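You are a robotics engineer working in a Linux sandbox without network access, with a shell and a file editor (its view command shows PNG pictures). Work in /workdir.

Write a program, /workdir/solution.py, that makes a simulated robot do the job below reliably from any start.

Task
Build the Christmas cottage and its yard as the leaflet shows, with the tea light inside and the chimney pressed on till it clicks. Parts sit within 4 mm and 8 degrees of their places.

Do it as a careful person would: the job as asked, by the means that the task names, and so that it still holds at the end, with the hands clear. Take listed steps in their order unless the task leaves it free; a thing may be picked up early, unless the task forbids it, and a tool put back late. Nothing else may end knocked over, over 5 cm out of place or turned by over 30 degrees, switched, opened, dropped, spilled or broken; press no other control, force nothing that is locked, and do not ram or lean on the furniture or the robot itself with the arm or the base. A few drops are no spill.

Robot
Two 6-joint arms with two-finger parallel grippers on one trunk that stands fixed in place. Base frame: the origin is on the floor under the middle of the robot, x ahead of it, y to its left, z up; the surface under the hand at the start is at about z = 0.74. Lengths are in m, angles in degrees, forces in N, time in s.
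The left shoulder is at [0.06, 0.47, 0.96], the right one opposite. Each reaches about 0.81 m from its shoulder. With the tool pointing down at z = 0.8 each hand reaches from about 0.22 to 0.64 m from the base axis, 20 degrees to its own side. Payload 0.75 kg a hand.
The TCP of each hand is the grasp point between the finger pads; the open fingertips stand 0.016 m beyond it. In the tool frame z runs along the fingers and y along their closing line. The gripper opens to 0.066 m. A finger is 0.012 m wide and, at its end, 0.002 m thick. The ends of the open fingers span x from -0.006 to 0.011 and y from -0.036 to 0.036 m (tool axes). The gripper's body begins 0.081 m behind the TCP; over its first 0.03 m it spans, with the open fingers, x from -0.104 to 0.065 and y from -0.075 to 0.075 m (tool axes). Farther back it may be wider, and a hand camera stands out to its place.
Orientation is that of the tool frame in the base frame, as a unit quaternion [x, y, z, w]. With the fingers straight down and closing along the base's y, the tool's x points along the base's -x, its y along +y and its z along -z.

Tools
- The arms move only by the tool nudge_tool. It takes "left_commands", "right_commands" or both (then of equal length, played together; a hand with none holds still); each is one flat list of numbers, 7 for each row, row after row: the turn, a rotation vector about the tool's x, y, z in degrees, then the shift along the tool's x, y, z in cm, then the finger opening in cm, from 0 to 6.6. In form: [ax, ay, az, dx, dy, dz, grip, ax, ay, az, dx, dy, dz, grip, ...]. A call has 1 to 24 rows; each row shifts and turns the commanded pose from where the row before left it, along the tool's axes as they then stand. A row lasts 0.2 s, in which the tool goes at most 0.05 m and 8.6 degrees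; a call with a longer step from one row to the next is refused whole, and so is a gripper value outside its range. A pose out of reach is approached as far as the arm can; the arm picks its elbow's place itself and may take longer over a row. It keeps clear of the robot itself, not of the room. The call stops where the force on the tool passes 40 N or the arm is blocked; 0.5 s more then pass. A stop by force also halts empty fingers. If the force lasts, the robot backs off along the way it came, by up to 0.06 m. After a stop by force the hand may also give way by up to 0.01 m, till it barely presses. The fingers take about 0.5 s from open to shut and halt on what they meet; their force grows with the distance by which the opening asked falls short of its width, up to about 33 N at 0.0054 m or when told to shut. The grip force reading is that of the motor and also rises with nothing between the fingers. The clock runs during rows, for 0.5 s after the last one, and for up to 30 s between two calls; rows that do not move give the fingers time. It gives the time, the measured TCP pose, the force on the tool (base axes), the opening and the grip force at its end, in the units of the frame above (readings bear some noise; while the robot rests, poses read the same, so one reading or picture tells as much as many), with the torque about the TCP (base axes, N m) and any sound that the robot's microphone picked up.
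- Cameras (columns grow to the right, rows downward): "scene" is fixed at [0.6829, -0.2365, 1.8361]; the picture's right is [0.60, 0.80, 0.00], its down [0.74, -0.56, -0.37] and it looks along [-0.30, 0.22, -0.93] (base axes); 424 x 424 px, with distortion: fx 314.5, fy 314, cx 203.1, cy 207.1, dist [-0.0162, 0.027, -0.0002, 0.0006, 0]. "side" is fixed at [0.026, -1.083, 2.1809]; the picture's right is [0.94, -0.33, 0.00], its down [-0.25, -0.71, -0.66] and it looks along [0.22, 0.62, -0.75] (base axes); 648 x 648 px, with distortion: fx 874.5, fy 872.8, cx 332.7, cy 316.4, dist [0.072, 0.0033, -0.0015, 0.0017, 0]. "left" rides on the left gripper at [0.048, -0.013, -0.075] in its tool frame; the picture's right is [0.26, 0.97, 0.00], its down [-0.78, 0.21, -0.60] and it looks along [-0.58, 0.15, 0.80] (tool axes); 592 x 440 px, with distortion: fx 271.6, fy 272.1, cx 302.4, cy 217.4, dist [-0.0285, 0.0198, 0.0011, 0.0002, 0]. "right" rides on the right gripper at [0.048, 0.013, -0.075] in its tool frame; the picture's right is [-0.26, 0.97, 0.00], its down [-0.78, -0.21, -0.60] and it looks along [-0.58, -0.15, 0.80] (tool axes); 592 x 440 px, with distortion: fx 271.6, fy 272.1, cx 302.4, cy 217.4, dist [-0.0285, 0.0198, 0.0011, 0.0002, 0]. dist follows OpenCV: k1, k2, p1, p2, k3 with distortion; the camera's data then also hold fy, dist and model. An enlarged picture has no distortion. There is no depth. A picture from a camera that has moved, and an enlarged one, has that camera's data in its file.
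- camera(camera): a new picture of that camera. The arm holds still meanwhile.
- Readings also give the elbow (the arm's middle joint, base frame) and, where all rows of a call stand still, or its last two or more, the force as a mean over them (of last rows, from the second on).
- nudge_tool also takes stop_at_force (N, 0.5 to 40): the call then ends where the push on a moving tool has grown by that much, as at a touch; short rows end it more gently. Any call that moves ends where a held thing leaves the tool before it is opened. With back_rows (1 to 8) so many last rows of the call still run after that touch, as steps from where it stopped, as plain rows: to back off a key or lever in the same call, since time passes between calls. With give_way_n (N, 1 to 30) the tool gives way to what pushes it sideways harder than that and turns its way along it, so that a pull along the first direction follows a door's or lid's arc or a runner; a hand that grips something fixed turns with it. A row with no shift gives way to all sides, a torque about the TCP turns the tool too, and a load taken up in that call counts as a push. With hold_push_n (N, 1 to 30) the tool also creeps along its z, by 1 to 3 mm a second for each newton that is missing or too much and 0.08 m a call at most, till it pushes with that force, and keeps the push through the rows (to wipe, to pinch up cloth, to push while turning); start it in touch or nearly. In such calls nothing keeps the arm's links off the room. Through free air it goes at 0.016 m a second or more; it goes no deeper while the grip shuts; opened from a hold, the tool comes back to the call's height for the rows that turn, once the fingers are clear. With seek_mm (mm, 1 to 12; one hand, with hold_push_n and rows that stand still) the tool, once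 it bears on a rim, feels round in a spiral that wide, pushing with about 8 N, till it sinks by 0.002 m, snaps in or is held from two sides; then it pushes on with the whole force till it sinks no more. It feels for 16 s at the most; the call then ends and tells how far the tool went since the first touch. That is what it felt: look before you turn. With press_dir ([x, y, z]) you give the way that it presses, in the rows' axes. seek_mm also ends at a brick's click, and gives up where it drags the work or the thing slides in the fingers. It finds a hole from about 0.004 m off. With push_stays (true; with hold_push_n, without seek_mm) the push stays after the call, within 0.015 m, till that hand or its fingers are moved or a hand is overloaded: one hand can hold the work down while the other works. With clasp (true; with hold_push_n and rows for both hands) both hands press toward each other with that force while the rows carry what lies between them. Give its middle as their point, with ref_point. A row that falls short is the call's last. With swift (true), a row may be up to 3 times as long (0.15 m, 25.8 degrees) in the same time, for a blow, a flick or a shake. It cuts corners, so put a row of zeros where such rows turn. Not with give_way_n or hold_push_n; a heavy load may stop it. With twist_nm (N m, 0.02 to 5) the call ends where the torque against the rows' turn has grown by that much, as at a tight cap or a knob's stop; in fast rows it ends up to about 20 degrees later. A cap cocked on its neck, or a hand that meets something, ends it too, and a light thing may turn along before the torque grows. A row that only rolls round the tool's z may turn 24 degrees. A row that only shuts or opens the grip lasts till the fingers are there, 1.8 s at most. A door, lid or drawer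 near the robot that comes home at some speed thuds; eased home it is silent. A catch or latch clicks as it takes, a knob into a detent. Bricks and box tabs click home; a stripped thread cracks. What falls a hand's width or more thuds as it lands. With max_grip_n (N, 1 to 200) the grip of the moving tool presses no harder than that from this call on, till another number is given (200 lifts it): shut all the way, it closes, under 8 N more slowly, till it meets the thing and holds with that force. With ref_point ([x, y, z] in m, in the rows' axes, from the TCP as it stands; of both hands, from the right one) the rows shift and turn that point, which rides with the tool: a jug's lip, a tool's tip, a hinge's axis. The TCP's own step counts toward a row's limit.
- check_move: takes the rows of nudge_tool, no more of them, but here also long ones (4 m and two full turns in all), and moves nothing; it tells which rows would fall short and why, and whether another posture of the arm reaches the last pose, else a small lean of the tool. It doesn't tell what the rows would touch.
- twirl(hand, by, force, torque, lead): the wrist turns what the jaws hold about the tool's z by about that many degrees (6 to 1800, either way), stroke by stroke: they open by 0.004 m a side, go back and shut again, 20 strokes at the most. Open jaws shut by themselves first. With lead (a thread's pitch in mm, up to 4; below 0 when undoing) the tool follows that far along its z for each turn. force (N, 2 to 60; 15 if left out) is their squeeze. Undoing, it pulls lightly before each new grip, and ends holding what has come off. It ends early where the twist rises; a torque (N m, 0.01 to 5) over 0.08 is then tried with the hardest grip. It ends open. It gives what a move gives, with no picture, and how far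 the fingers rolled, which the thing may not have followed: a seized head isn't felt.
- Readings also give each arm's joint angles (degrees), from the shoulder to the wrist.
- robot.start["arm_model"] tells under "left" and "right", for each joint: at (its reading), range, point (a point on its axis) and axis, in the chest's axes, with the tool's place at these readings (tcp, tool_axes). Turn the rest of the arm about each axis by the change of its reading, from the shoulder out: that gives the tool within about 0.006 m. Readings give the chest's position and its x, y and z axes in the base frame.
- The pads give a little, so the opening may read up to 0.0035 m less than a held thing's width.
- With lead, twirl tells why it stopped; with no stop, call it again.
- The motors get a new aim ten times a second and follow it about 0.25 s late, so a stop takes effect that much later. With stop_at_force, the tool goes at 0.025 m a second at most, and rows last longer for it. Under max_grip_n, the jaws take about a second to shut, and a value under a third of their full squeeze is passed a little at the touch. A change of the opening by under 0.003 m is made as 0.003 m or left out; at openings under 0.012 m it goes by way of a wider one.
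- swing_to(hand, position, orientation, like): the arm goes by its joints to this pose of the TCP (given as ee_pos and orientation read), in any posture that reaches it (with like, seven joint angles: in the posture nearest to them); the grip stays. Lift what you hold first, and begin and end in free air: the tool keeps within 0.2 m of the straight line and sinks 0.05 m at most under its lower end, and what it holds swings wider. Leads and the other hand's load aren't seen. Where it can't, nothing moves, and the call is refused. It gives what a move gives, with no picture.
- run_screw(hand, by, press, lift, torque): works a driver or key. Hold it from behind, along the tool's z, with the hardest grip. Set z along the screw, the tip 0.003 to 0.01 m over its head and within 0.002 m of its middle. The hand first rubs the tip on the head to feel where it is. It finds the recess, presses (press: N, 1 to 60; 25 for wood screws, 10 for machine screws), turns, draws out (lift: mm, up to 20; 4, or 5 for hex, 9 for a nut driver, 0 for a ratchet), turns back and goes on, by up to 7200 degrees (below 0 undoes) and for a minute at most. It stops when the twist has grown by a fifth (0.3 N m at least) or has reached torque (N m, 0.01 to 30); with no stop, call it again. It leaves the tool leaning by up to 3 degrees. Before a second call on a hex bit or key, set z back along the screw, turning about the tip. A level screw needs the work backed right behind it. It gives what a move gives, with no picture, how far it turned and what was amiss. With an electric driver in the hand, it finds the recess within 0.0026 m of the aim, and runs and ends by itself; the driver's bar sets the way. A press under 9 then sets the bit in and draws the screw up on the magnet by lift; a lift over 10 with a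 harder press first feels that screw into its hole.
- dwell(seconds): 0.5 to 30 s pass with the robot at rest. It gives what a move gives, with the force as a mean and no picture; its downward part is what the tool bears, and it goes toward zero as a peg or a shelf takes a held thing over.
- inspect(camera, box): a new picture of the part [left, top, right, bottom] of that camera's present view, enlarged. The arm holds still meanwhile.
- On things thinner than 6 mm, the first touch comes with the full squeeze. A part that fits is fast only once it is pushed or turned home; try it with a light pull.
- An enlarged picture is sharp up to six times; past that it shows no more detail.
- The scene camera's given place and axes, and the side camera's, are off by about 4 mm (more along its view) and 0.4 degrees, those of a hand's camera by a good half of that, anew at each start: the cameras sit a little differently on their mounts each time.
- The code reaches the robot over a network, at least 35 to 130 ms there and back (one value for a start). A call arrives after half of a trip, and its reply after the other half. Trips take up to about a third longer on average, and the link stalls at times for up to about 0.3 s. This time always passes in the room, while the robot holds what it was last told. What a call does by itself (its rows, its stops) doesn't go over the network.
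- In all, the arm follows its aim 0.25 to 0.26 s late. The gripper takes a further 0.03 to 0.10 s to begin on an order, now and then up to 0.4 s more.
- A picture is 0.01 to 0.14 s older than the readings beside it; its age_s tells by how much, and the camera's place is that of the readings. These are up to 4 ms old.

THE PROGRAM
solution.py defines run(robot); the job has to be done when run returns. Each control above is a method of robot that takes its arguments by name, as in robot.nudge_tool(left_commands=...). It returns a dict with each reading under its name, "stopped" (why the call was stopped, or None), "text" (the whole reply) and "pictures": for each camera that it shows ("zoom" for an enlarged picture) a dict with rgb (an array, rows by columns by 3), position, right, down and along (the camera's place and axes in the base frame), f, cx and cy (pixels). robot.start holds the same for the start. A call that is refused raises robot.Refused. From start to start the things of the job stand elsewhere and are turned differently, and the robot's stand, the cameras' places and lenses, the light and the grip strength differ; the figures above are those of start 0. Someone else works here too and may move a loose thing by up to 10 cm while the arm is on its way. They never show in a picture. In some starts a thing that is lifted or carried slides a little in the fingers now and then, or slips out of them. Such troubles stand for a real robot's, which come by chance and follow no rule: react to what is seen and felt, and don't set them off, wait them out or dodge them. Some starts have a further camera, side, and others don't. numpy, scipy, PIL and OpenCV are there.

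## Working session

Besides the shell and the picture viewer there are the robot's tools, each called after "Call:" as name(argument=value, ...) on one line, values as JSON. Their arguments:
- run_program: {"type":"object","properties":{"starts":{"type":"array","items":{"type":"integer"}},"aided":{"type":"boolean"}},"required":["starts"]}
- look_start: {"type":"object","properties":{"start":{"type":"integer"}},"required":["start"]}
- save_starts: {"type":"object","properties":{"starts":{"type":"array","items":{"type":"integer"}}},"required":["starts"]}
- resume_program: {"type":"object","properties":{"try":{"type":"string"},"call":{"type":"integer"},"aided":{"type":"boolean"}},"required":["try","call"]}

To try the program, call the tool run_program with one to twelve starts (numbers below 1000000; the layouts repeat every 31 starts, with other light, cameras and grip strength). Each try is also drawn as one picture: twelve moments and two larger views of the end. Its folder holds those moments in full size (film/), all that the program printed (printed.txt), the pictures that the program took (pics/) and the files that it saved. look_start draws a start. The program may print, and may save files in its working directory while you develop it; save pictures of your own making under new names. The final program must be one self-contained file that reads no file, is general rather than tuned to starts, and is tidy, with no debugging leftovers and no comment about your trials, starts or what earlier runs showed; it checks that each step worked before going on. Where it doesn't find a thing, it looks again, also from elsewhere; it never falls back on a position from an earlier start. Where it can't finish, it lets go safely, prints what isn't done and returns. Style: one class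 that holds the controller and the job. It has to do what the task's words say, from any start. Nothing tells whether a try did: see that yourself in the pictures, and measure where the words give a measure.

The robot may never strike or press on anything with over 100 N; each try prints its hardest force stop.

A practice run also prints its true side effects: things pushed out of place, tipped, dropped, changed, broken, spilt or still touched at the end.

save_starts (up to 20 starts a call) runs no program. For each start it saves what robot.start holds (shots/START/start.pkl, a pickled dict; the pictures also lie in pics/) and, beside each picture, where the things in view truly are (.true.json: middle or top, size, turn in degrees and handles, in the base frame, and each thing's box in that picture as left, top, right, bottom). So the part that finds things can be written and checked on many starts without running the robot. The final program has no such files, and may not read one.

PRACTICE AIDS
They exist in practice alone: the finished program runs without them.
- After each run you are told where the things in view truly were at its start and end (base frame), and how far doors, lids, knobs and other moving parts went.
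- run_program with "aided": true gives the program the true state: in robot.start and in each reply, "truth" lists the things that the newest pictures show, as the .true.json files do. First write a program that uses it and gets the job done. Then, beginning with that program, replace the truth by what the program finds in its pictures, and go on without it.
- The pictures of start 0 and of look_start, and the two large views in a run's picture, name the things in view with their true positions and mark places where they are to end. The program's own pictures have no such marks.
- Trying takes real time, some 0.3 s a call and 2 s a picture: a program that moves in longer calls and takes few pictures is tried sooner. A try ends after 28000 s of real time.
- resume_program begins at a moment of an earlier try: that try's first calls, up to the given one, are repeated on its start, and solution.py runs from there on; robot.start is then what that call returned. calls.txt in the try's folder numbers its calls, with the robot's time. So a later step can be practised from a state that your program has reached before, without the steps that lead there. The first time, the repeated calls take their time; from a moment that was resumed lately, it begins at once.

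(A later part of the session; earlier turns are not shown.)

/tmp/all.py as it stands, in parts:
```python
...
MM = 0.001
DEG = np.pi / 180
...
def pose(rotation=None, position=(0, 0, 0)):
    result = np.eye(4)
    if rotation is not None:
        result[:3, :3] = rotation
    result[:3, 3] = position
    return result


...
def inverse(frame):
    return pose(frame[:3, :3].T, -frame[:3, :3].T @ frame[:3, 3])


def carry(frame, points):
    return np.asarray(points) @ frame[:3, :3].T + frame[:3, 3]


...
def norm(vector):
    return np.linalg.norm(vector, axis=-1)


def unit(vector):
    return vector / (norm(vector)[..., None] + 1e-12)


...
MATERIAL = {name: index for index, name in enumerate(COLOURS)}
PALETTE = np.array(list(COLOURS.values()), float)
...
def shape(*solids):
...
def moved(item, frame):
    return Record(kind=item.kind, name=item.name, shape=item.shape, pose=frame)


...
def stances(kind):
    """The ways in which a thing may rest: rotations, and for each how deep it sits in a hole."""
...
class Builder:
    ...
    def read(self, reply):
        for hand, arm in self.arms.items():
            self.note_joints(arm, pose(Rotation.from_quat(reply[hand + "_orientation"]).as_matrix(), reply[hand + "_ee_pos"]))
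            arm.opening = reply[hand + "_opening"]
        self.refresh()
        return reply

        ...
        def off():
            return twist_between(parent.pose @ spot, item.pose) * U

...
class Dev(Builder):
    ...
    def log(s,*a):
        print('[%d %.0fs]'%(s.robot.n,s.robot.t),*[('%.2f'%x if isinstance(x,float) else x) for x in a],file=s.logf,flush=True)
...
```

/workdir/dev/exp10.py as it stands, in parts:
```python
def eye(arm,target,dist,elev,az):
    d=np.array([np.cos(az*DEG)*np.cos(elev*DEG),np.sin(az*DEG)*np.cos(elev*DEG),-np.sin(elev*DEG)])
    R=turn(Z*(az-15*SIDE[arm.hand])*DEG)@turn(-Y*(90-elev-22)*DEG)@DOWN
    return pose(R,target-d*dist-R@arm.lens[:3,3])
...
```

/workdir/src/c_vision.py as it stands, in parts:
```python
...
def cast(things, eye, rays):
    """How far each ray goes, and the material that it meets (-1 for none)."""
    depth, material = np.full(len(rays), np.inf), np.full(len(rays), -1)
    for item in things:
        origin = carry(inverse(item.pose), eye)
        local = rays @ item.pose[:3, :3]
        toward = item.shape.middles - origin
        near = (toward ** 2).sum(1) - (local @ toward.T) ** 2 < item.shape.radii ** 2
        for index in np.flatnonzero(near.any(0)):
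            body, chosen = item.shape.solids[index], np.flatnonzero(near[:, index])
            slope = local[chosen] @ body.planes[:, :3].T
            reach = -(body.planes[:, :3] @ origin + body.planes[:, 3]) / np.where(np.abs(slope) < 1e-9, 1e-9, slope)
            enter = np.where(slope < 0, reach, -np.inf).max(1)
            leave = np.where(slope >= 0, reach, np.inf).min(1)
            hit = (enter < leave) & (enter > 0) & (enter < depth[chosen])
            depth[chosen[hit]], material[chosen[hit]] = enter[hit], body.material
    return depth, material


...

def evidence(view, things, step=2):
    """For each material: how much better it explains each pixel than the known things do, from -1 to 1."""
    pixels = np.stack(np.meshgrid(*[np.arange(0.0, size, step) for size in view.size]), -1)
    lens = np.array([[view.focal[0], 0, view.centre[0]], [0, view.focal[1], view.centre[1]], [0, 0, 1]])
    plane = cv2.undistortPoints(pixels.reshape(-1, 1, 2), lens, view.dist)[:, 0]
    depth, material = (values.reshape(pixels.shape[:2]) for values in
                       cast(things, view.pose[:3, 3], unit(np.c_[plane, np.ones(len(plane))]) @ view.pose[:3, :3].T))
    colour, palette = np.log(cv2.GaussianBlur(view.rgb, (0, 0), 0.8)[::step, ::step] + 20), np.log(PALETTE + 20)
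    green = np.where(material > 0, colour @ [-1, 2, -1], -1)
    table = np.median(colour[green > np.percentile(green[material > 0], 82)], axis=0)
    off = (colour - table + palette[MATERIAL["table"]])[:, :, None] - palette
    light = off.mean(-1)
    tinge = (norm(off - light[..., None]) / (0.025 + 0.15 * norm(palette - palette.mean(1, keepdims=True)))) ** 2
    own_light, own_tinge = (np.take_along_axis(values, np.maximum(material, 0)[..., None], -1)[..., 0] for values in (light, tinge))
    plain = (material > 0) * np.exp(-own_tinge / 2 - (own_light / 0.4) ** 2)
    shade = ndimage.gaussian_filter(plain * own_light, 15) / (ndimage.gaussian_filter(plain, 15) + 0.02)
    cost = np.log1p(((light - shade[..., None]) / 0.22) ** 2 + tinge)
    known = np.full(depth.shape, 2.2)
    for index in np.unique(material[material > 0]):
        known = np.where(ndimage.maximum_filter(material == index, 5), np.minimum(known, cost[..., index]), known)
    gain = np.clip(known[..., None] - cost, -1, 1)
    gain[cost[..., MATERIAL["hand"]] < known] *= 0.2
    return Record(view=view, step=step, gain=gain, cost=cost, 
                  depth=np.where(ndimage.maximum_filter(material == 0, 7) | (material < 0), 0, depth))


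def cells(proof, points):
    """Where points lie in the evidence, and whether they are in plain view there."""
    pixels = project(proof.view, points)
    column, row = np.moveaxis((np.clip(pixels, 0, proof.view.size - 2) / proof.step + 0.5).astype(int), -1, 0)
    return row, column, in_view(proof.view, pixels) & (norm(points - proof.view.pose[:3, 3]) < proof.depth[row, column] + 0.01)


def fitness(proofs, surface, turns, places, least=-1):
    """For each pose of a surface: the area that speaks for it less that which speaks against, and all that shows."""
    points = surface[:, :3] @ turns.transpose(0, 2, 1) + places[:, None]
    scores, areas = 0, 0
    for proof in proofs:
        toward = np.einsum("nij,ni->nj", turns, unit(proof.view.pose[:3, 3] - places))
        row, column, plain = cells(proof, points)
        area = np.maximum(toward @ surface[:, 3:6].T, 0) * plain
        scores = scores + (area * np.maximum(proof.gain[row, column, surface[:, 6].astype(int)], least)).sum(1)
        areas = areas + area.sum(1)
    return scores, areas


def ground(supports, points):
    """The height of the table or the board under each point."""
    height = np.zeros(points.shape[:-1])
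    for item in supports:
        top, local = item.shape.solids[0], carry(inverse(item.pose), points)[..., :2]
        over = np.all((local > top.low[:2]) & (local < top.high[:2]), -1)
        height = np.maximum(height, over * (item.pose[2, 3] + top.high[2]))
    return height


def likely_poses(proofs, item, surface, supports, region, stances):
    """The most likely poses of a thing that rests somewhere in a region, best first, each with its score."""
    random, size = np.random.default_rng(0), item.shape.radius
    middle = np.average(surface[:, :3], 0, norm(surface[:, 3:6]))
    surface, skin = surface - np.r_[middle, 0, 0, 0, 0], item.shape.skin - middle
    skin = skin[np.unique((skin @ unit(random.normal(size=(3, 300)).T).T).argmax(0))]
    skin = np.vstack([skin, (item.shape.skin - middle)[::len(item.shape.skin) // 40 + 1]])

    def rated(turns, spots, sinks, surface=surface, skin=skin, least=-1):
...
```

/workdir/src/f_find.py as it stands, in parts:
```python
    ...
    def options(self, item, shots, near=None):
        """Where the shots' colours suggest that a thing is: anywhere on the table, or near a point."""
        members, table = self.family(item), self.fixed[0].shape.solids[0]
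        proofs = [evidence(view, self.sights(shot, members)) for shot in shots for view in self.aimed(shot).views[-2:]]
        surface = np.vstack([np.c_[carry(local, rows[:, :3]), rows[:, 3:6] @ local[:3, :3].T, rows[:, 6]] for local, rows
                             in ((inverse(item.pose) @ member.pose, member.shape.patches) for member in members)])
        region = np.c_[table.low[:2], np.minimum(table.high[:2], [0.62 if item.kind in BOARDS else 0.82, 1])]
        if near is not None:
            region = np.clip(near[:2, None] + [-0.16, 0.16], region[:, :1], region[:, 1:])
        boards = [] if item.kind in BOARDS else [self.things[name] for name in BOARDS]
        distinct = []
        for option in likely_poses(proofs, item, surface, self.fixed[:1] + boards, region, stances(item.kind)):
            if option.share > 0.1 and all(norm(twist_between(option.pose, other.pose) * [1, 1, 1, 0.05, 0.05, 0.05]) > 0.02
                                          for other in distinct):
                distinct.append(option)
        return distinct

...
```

View /workdir/v/a.png

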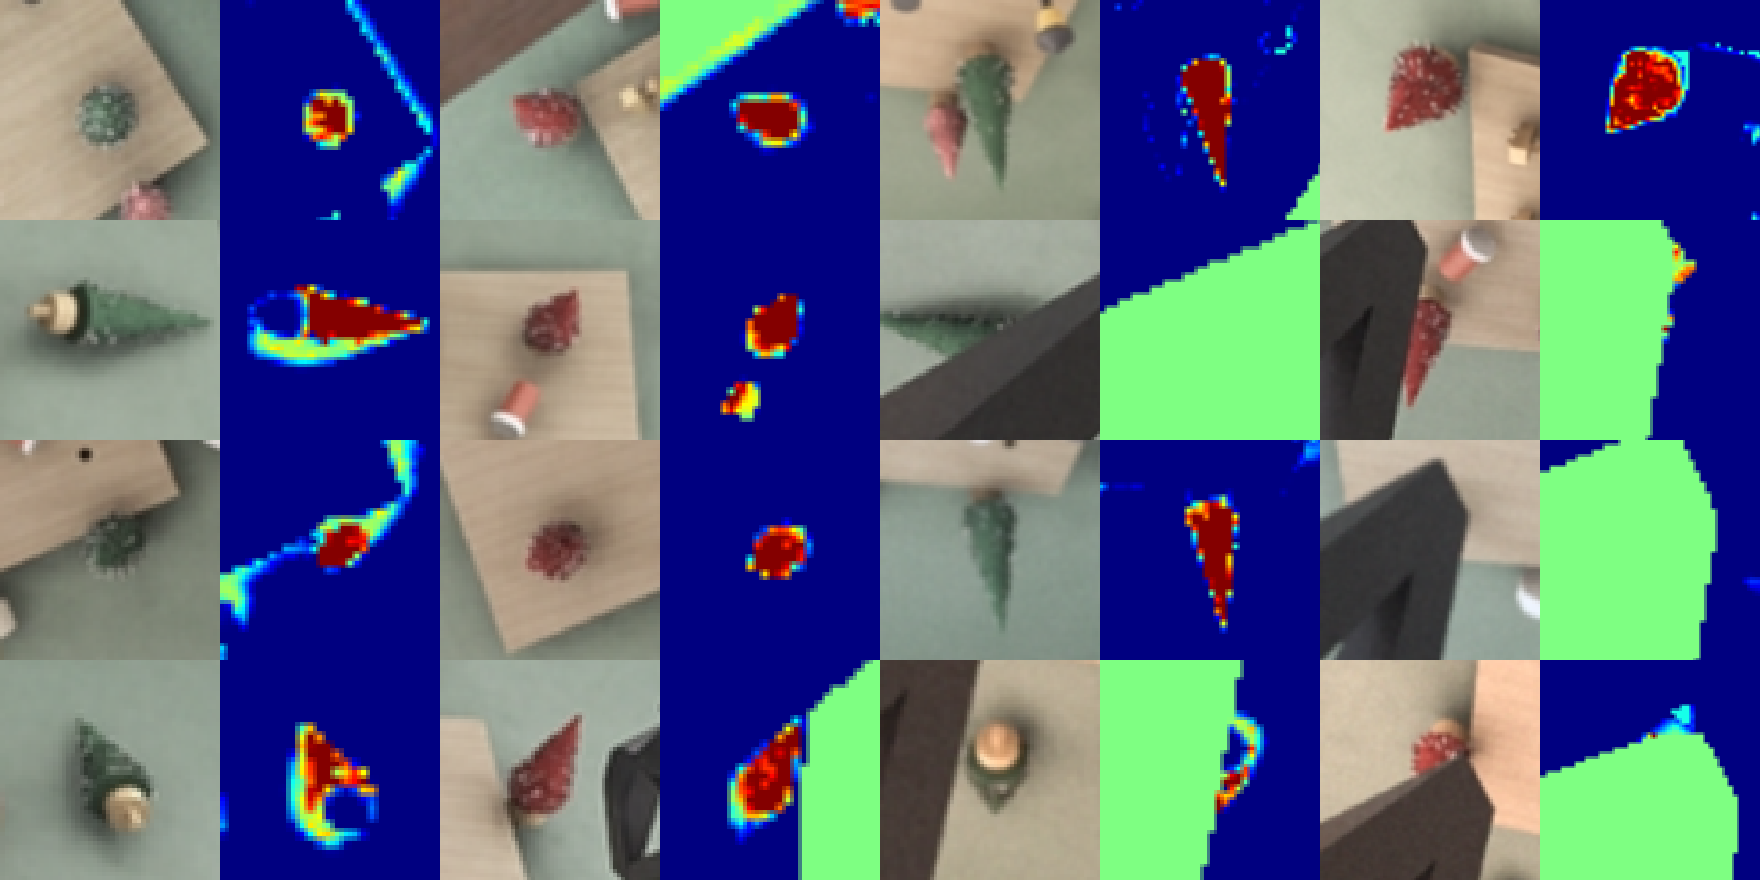

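```bash
cd /workdir && python - <<'E'
s=open('/workdir/src/c_vision.py').read()
a=s.index("    for item in things:\n        origin"); b=s.index("            reach = -(body.planes")
s=s[:a]+'''    for item in things:
        toward = carry(item.pose, item.shape.middle) - eye
        passing = np.flatnonzero(toward @ toward - (rays @ toward) ** 2 < (item.shape.radius + 0.003) ** 2)
        if not len(passing):
            continue
        origin, local = carry(inverse(item.pose), eye), rays[passing] @ item.pose[:3, :3]
        toward = item.shape.middles - origin
        near = (toward ** 2).sum(1)[:, None] - (toward @ local.T) ** 2 < item.shape.radii[:, None] ** 2
        for index in np.flatnonzero(near.any(1)):
            body, chosen = item.shape.solids[index], passing[near[index]]
            slope = body.planes[:, :3] @ local[near[index]].T
'''+s[b:]
s=s.replace('''reach = -(body.planes[:, :3] @ origin + body.planes[:, 3]) / np.where''','''reach = -(body.planes[:, :3] @ origin + body.planes[:, 3])[:, None] / np.where''').replace("-np.inf).max(1)\n","-np.inf).max(0)\n").replace("reach, np.inf).min(1)\n","reach, np.inf).min(0)\n")
s=s.replace("colour, palette = np.log(cv2.GaussianBlur(view.rgb, (0, 0), 0.8)[::step, ::step] + 20), np.log(PALETTE + 20)","colour, palette = np.log(cv2.GaussianBlur(view.rgb, (0, 0), 0.8)[::step, ::step] + 20), np.log(PALETTE + 20, dtype=np.float32)")
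s=s.replace('''    off = (colour - table + palette[MATERIAL["table"]])[:, :, None] - palette
    light = off.mean(-1)
    tinge = (norm(off - light[..., None]) / (0.025 + 0.15 * norm(palette - palette.mean(1, keepdims=True)))) ** 2
''','''    colour, palette = (colour - table + palette[MATERIAL["table"]]) @ HUE_AXES.T, palette @ HUE_AXES.T
    light, warmth, verdure = (colour[..., axis, None] - palette[:, axis] for axis in range(3))
    tinge = (warmth ** 2 + verdure ** 2) / (0.025 + 0.15 * norm(palette[:, 1:])) ** 2
''').replace("def evidence(","HUE_AXES = np.array([[0.333, 0.333, 0.333], [0.707, 0, -0.707], [-0.408, 0.816, -0.408]], np.float32)\nBEARINGS = unit(Rotation.create_group(\"I\").apply([0.3, 0.15, 1]))\n\n\ndef evidence(")
a=s.index("def fitness("); b=s.index("def ground(")
s=s[:a]+'''def surface_of(members, most=400):
    """Samples of some things' surface about its middle, in the first one's frame, and from which bearings they show."""
    members = [moved(member, inverse(members[0].pose) @ member.pose) for member in members]
    rows = np.vstack([np.c_[carry(member.pose, rows[:, :3]), rows[:, 3:6] @ member.pose[:3, :3].T, rows[:, 6]]
                      for member in members for rows in [member.shape.patches]])
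    marks = np.cumsum(norm(rows[:, 3:6]) ** 0.5)
    chosen, counts = np.unique(np.searchsorted(marks, np.linspace(0, marks[-1], most)), return_counts=True)
    points, areas = rows[chosen, :3], rows[chosen, 3:6] * (counts / norm(rows[chosen, 3:6]) ** 0.5 * marks[-1] / most)[:, None]
    bare = [(cast(members, eye, unit(points - eye))[0] > norm(points - eye) - 2 * MM) | (areas @ eye < 0) for eye in 2 * BEARINGS]
    middle = np.average(points, 0, norm(areas))
    return Record(middle=middle, points=points - middle, areas=areas, material=rows[chosen, 6].astype(int), bare=np.array(bare))


def fitness(proofs, surface, turns, places, every=1, least=-1):
    """For each pose of a surface: the area that speaks for it less that which speaks against, and all that shows."""
    points = surface.points[::every] @ turns.transpose(0, 2, 1) + places[:, None]
    scores, areas = 0, 0
    for proof in proofs:
        toward = np.einsum("nij,ni->nj", turns, unit(proof.view.pose[:3, 3] - places))
        row, column, plain = cells(proof, points)
        area = np.maximum(toward @ surface.areas[::every].T, 0) * (plain & surface.bare[(toward @ BEARINGS.T).argmax(1), ::every])
        scores = scores + (area * np.maximum(proof.gain[row, column, surface.material[::every]], least)).sum(1)
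        areas = areas + area.sum(1)
    return scores, areas


'''+s[b:]
a=s.index("def likely_poses(")
s=s[:a]+'''def likely_poses(proofs, members, supports, region, stances):
    """The most likely poses of a thing that rests somewhere in a region, best first, each with its score."""
    random, model, surface = np.random.default_rng(0), members[0].shape, surface_of(members)
    skin = model.skin[np.r_[np.unique((model.skin @ BEARINGS.T).argmax(0)), 0:len(model.skin):len(model.skin) // 30]]
    skin, pace = skin - surface.middle, max(model.radius / 6, 6 * MM)

    def rated(turns, spots, sinks, every=1):
        spots = np.c_[spots, np.zeros(len(spots))]
        points = skin @ turns.transpose(0, 2, 1) + spots[:, None]
        floor = ground(supports, spots)
        spots[:, 2] = (ground(supports, points) - points[..., 2]).max(1) - sinks
        scores, areas = fitness(proofs, surface, turns, spots, every)
        perched = np.where(turns[:, 2, 2] > 0.9999, 0.012, spots[:, 2] - floor)
        return spots, scores - 5 * perched * np.abs(scores), scores / (areas + 1e-9)

    grid = np.stack(np.meshgrid(*[np.arange(low, high, pace) for low, high in region], [0], indexing="ij"), -1).squeeze(2)
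    grid[..., 2] = ground(supports, grid) + min(-skin[:, 2].min(), 0.025)
    rough, _ = fitness(proofs, surface, np.tile(np.eye(3), (grid.size // 3, 1, 1)), grid.reshape(-1, 3), 8, 0)
    rough = ndimage.gaussian_filter(rough.reshape(grid.shape[:2]), 1)
    peaks = (rough * (rough == ndimage.maximum_filter(rough, 7))).ravel()
    found = []
    for peak in [index for index in np.argsort(-peaks)[:4] if peaks[index] > 0.3 * peaks.max()]:
        turns, sinks = (np.repeat(values, 8, 0) for values in stances)
        spots = grid.reshape(-1, 3)[peak, :2] + random.normal(size=(len(turns), 2)) * pace
        scores = rated(turns, spots, sinks, 4)[1].reshape(-1, 8)
        best = np.argsort(-scores.max(1) - np.array([np.ptp(scores) * (rotation[2, 2] > 0.9999) for rotation in stances[0]]))[:10]
        best, rows = 8 * best + scores[best].argmax(1), 24 * np.arange(len(best))
        for scale in np.geomspace(1.2, 0.12, 9):
            turns, spots, sinks = (np.repeat(values[best], 24, 0) for values in (turns, spots, sinks))
            noise = random.normal(size=(len(turns), 5)) * scale * (np.arange(len(turns)) % 24 > 0)[:, None]
            noise[:, 2:4] *= turns[:, 2:, 2] < 0.9999
            turns, spots = Rotation.from_rotvec(noise[:, 2:] * 12 * DEG).as_matrix() @ turns, spots + noise[:, :2] * pace
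            places, scores, shares = rated(turns, spots, sinks, 2 if scale > 0.4 else 1)
            best = rows + scores.reshape(-1, 24).argmax(1)
        found += [Record(pose=pose(turns[row], places[row] - turns[row] @ surface.middle), score=scores[row], share=shares[row])
                  for row in best]
    return sorted(found, key=lambda option: -option.score)
'''
s=s.replace('''        best = np.argsort(-scores.max(1) - np.array([np.ptp(scores) * (rotation[2, 2] > 0.9999) for rotation in stances[0]]))[:10]
''','''        ranking = np.argsort(-scores.max(1))
        best = np.union1d(ranking[:8], ranking[stances[0][ranking, 2, 2] > 0.9999][:2])
''')
open('/workdir/src/c_vision.py','w').write(s)
s=open('/workdir/src/f_find.py').read()
a=s.index("        surface = np.vstack"); b=s.index("        region = np.c_")
s=s[:a]+s[b:]
s=s.replace("likely_poses(proofs, item, surface, self","likely_poses(proofs, members, self")
open('/workdir/src/f_find.py','w').write(s)
E
export OMP_NUM_THREADS=1 OPENBLAS_NUM_THREADS=1; (python dev/sv.py 0 1 3 4 5 > /tmp/o1 2>&1 & python dev/sv.py 8 9 10 12 14 > /tmp/o2 2>&1; wait; cat /tmp/o1 /tmp/o2 | sed 's/\[array.*)\] //g; s/base.*post[^|]*|//')
```

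```text
0 [True, True, True] ['0.67(0.00)', '0.35(0.00)', '0.68(0.20)', '0.63(0.23)', '0.80(0.00)', '0.58(0.29)'] 2s 5s
0  roof 13/-0 y-1 | gree 6/0 t0:0 | red  10/-12 t0:0 | pink 5/0 t0:0 | tea  11/1 t3:0 | chim [ 0.28 -0.35  0.75] t87
1 [True, True, False] ['0.24(0.06)', '0.53(0.22)', '0.62(0.85)', '0.59(0.95)', '0.70(0.84)', '0.37(0.70)'] 2s 7s
1  roof 14/-19 y0 | gree 9/3 t106:102 | red  7/6 t0:0 | pink 702/-0 t100:106 | tea  733/-10 t57:0 | chim [0.35 0.46 0.75] t49
3 [True, True, True] ['0.61(0.00)', '0.55(0.00)', '0.63(0.91)', '0.73(0.29)', '0.62(0.44)', '0.44(0.00)'] 3s 5s
3  roof 4/-0 y1 | gree 7/0 t0:0 | red  7/0 t0:0 | pink 11/-1 t103:106 | tea  3/1 t50:42 | chim [ 0.47 -0.33  0.77] t86
4 [True, True, True] ['0.61(0.00)', '0.59(0.00)', '0.73(0.56)', '0.68(0.37)', '0.84(0.49)', '0.34(0.18)'] 2s 5s
4  roof 15/-1 y1 | gree 13/-12 t0:0 | red  8/-2 t102:104 | pink 5/-0 t0:0 | tea  5/0 t28:37 | chim [ 0.52 -0.22  0.77] t91
5 [True, True, True] ['0.74(0.00)', '0.55(0.00)', '0.57(0.00)', '0.69(0.00)', '0.68(0.66)', '0.25(0.88)'] 2s 4s
5  roof 6/-0 y-1 | gree 5/-1 t61:56 | red  4/1 t0:0 | pink 3/0 t0:0 | tea  2/-0 t91:90 | chim [ 0.44 -0.28  0.77] t88
8 [True, True, True] ['0.70(0.00)', '0.52(0.00)', '0.63(0.00)', '0.64(0.30)', '0.73(0.00)', '0.64(0.08)'] 2s 5s
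8  roof 7/-0 y-3 | gree 12/1 t0:0 | red  9/-2 t101:104 | pink 9/0 t0:0 | tea  12/5 t0:135 | chim [ 0.4  -0.09  0.77] t105
9 [True, True, False] ['none', '0.69(0.00)', '0.56(0.99)', '0.62(0.94)', '0.68(0.75)', '0.70(0.53)'] 2s 6s
9  roof 609/-5758 y-33 | gree 10/3 t91:102 | red  11/0 t0:0 | pink 601/-34 t106:0 | tea  8/3 t33:40 | chim [0.41 0.45 0.74] t31
10 [True, True, False] ['0.14(0.00)', '0.35(0.00)', '0.22(0.75)', '0.59(0.97)', '0.48(0.53)', '0.49(0.29)'] 2s 6s
10  roof 7/-19 y4 | gree 3/0 t0:0 | red  160/-40 t106:0 | pink 800/1 t86:106 | tea  2/4 t75:90 | chim [ 0.51 -0.24  0.77] t94
12 [True, True, False] ['0.21(0.31)', '0.48(0.00)', '0.76(0.27)', '0.60(0.94)', '0.63(0.53)', '0.14(0.00)'] 2s 6s
12  roof 328/-19 y31 | gree 3/1 t0:0 | red  5/1 t107:104 | pink 760/-0 t98:106 | tea  6/3 t9:0 | chim [0.47 0.47 0.75] t75
14 [False, True, False] ['0.12(0.00)', '0.52(0.00)', '0.30(0.95)', '0.56(0.77)', '0.91(0.86)', '0.92(0.81)'] 2s 6s
14  roof 333/-19 y-64 | gree 6/2 t44:46 | red  838/-34 t105:0 | pink 652/0 t97:106 | tea  418/-11 t140:39 | chim [0.54 0.08 0.74] t0
```

```bash
cd /workdir && ls && wc -l src/*.py dev/*.py
```

```text
bak
dev
pics
runs
shots
solution.py
src
src_old
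start0
v
   141 src/a_geom.py
   232 src/b_shapes.py
   300 src/c_vision.py
   341 src/d_control.py
   107 src/e_plan.py
    70 src/f_find.py
    68 src/f_handle.py
    10 dev/an1.py
     6 dev/an2.py
     5 dev/build.py
    24 dev/cam.py
    29 dev/col.py
    17 dev/cu.py
    74 dev/devkit.py
     8 dev/dv.py
    29 dev/exp1.py
    17 dev/exp10.py
     9 dev/exp2.py
    30 dev/exp3.py
    29 dev/exp4.py
    12 dev/exp5.py
    42 dev/exp6.py
    20 dev/exp7.py
    21 dev/exp8.py
    25 dev/exp9.py
    44 dev/fitfinger.py
    55 dev/kin.py
    24 dev/lag.py
    25 dev/lay.py
    17 dev/leaf.py
    17 dev/m1.py
    19 dev/m2.py
    16 dev/m3.py
    30 dev/m4.py
    25 dev/m5.py
    21 dev/m6.py
     9 dev/m7.py
    18 dev/plot.py
    11 dev/scene0.py
    40 dev/sv.py
    10 dev/util.py
  2047 total
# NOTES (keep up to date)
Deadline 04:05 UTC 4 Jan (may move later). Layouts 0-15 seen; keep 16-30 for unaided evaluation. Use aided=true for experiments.
```

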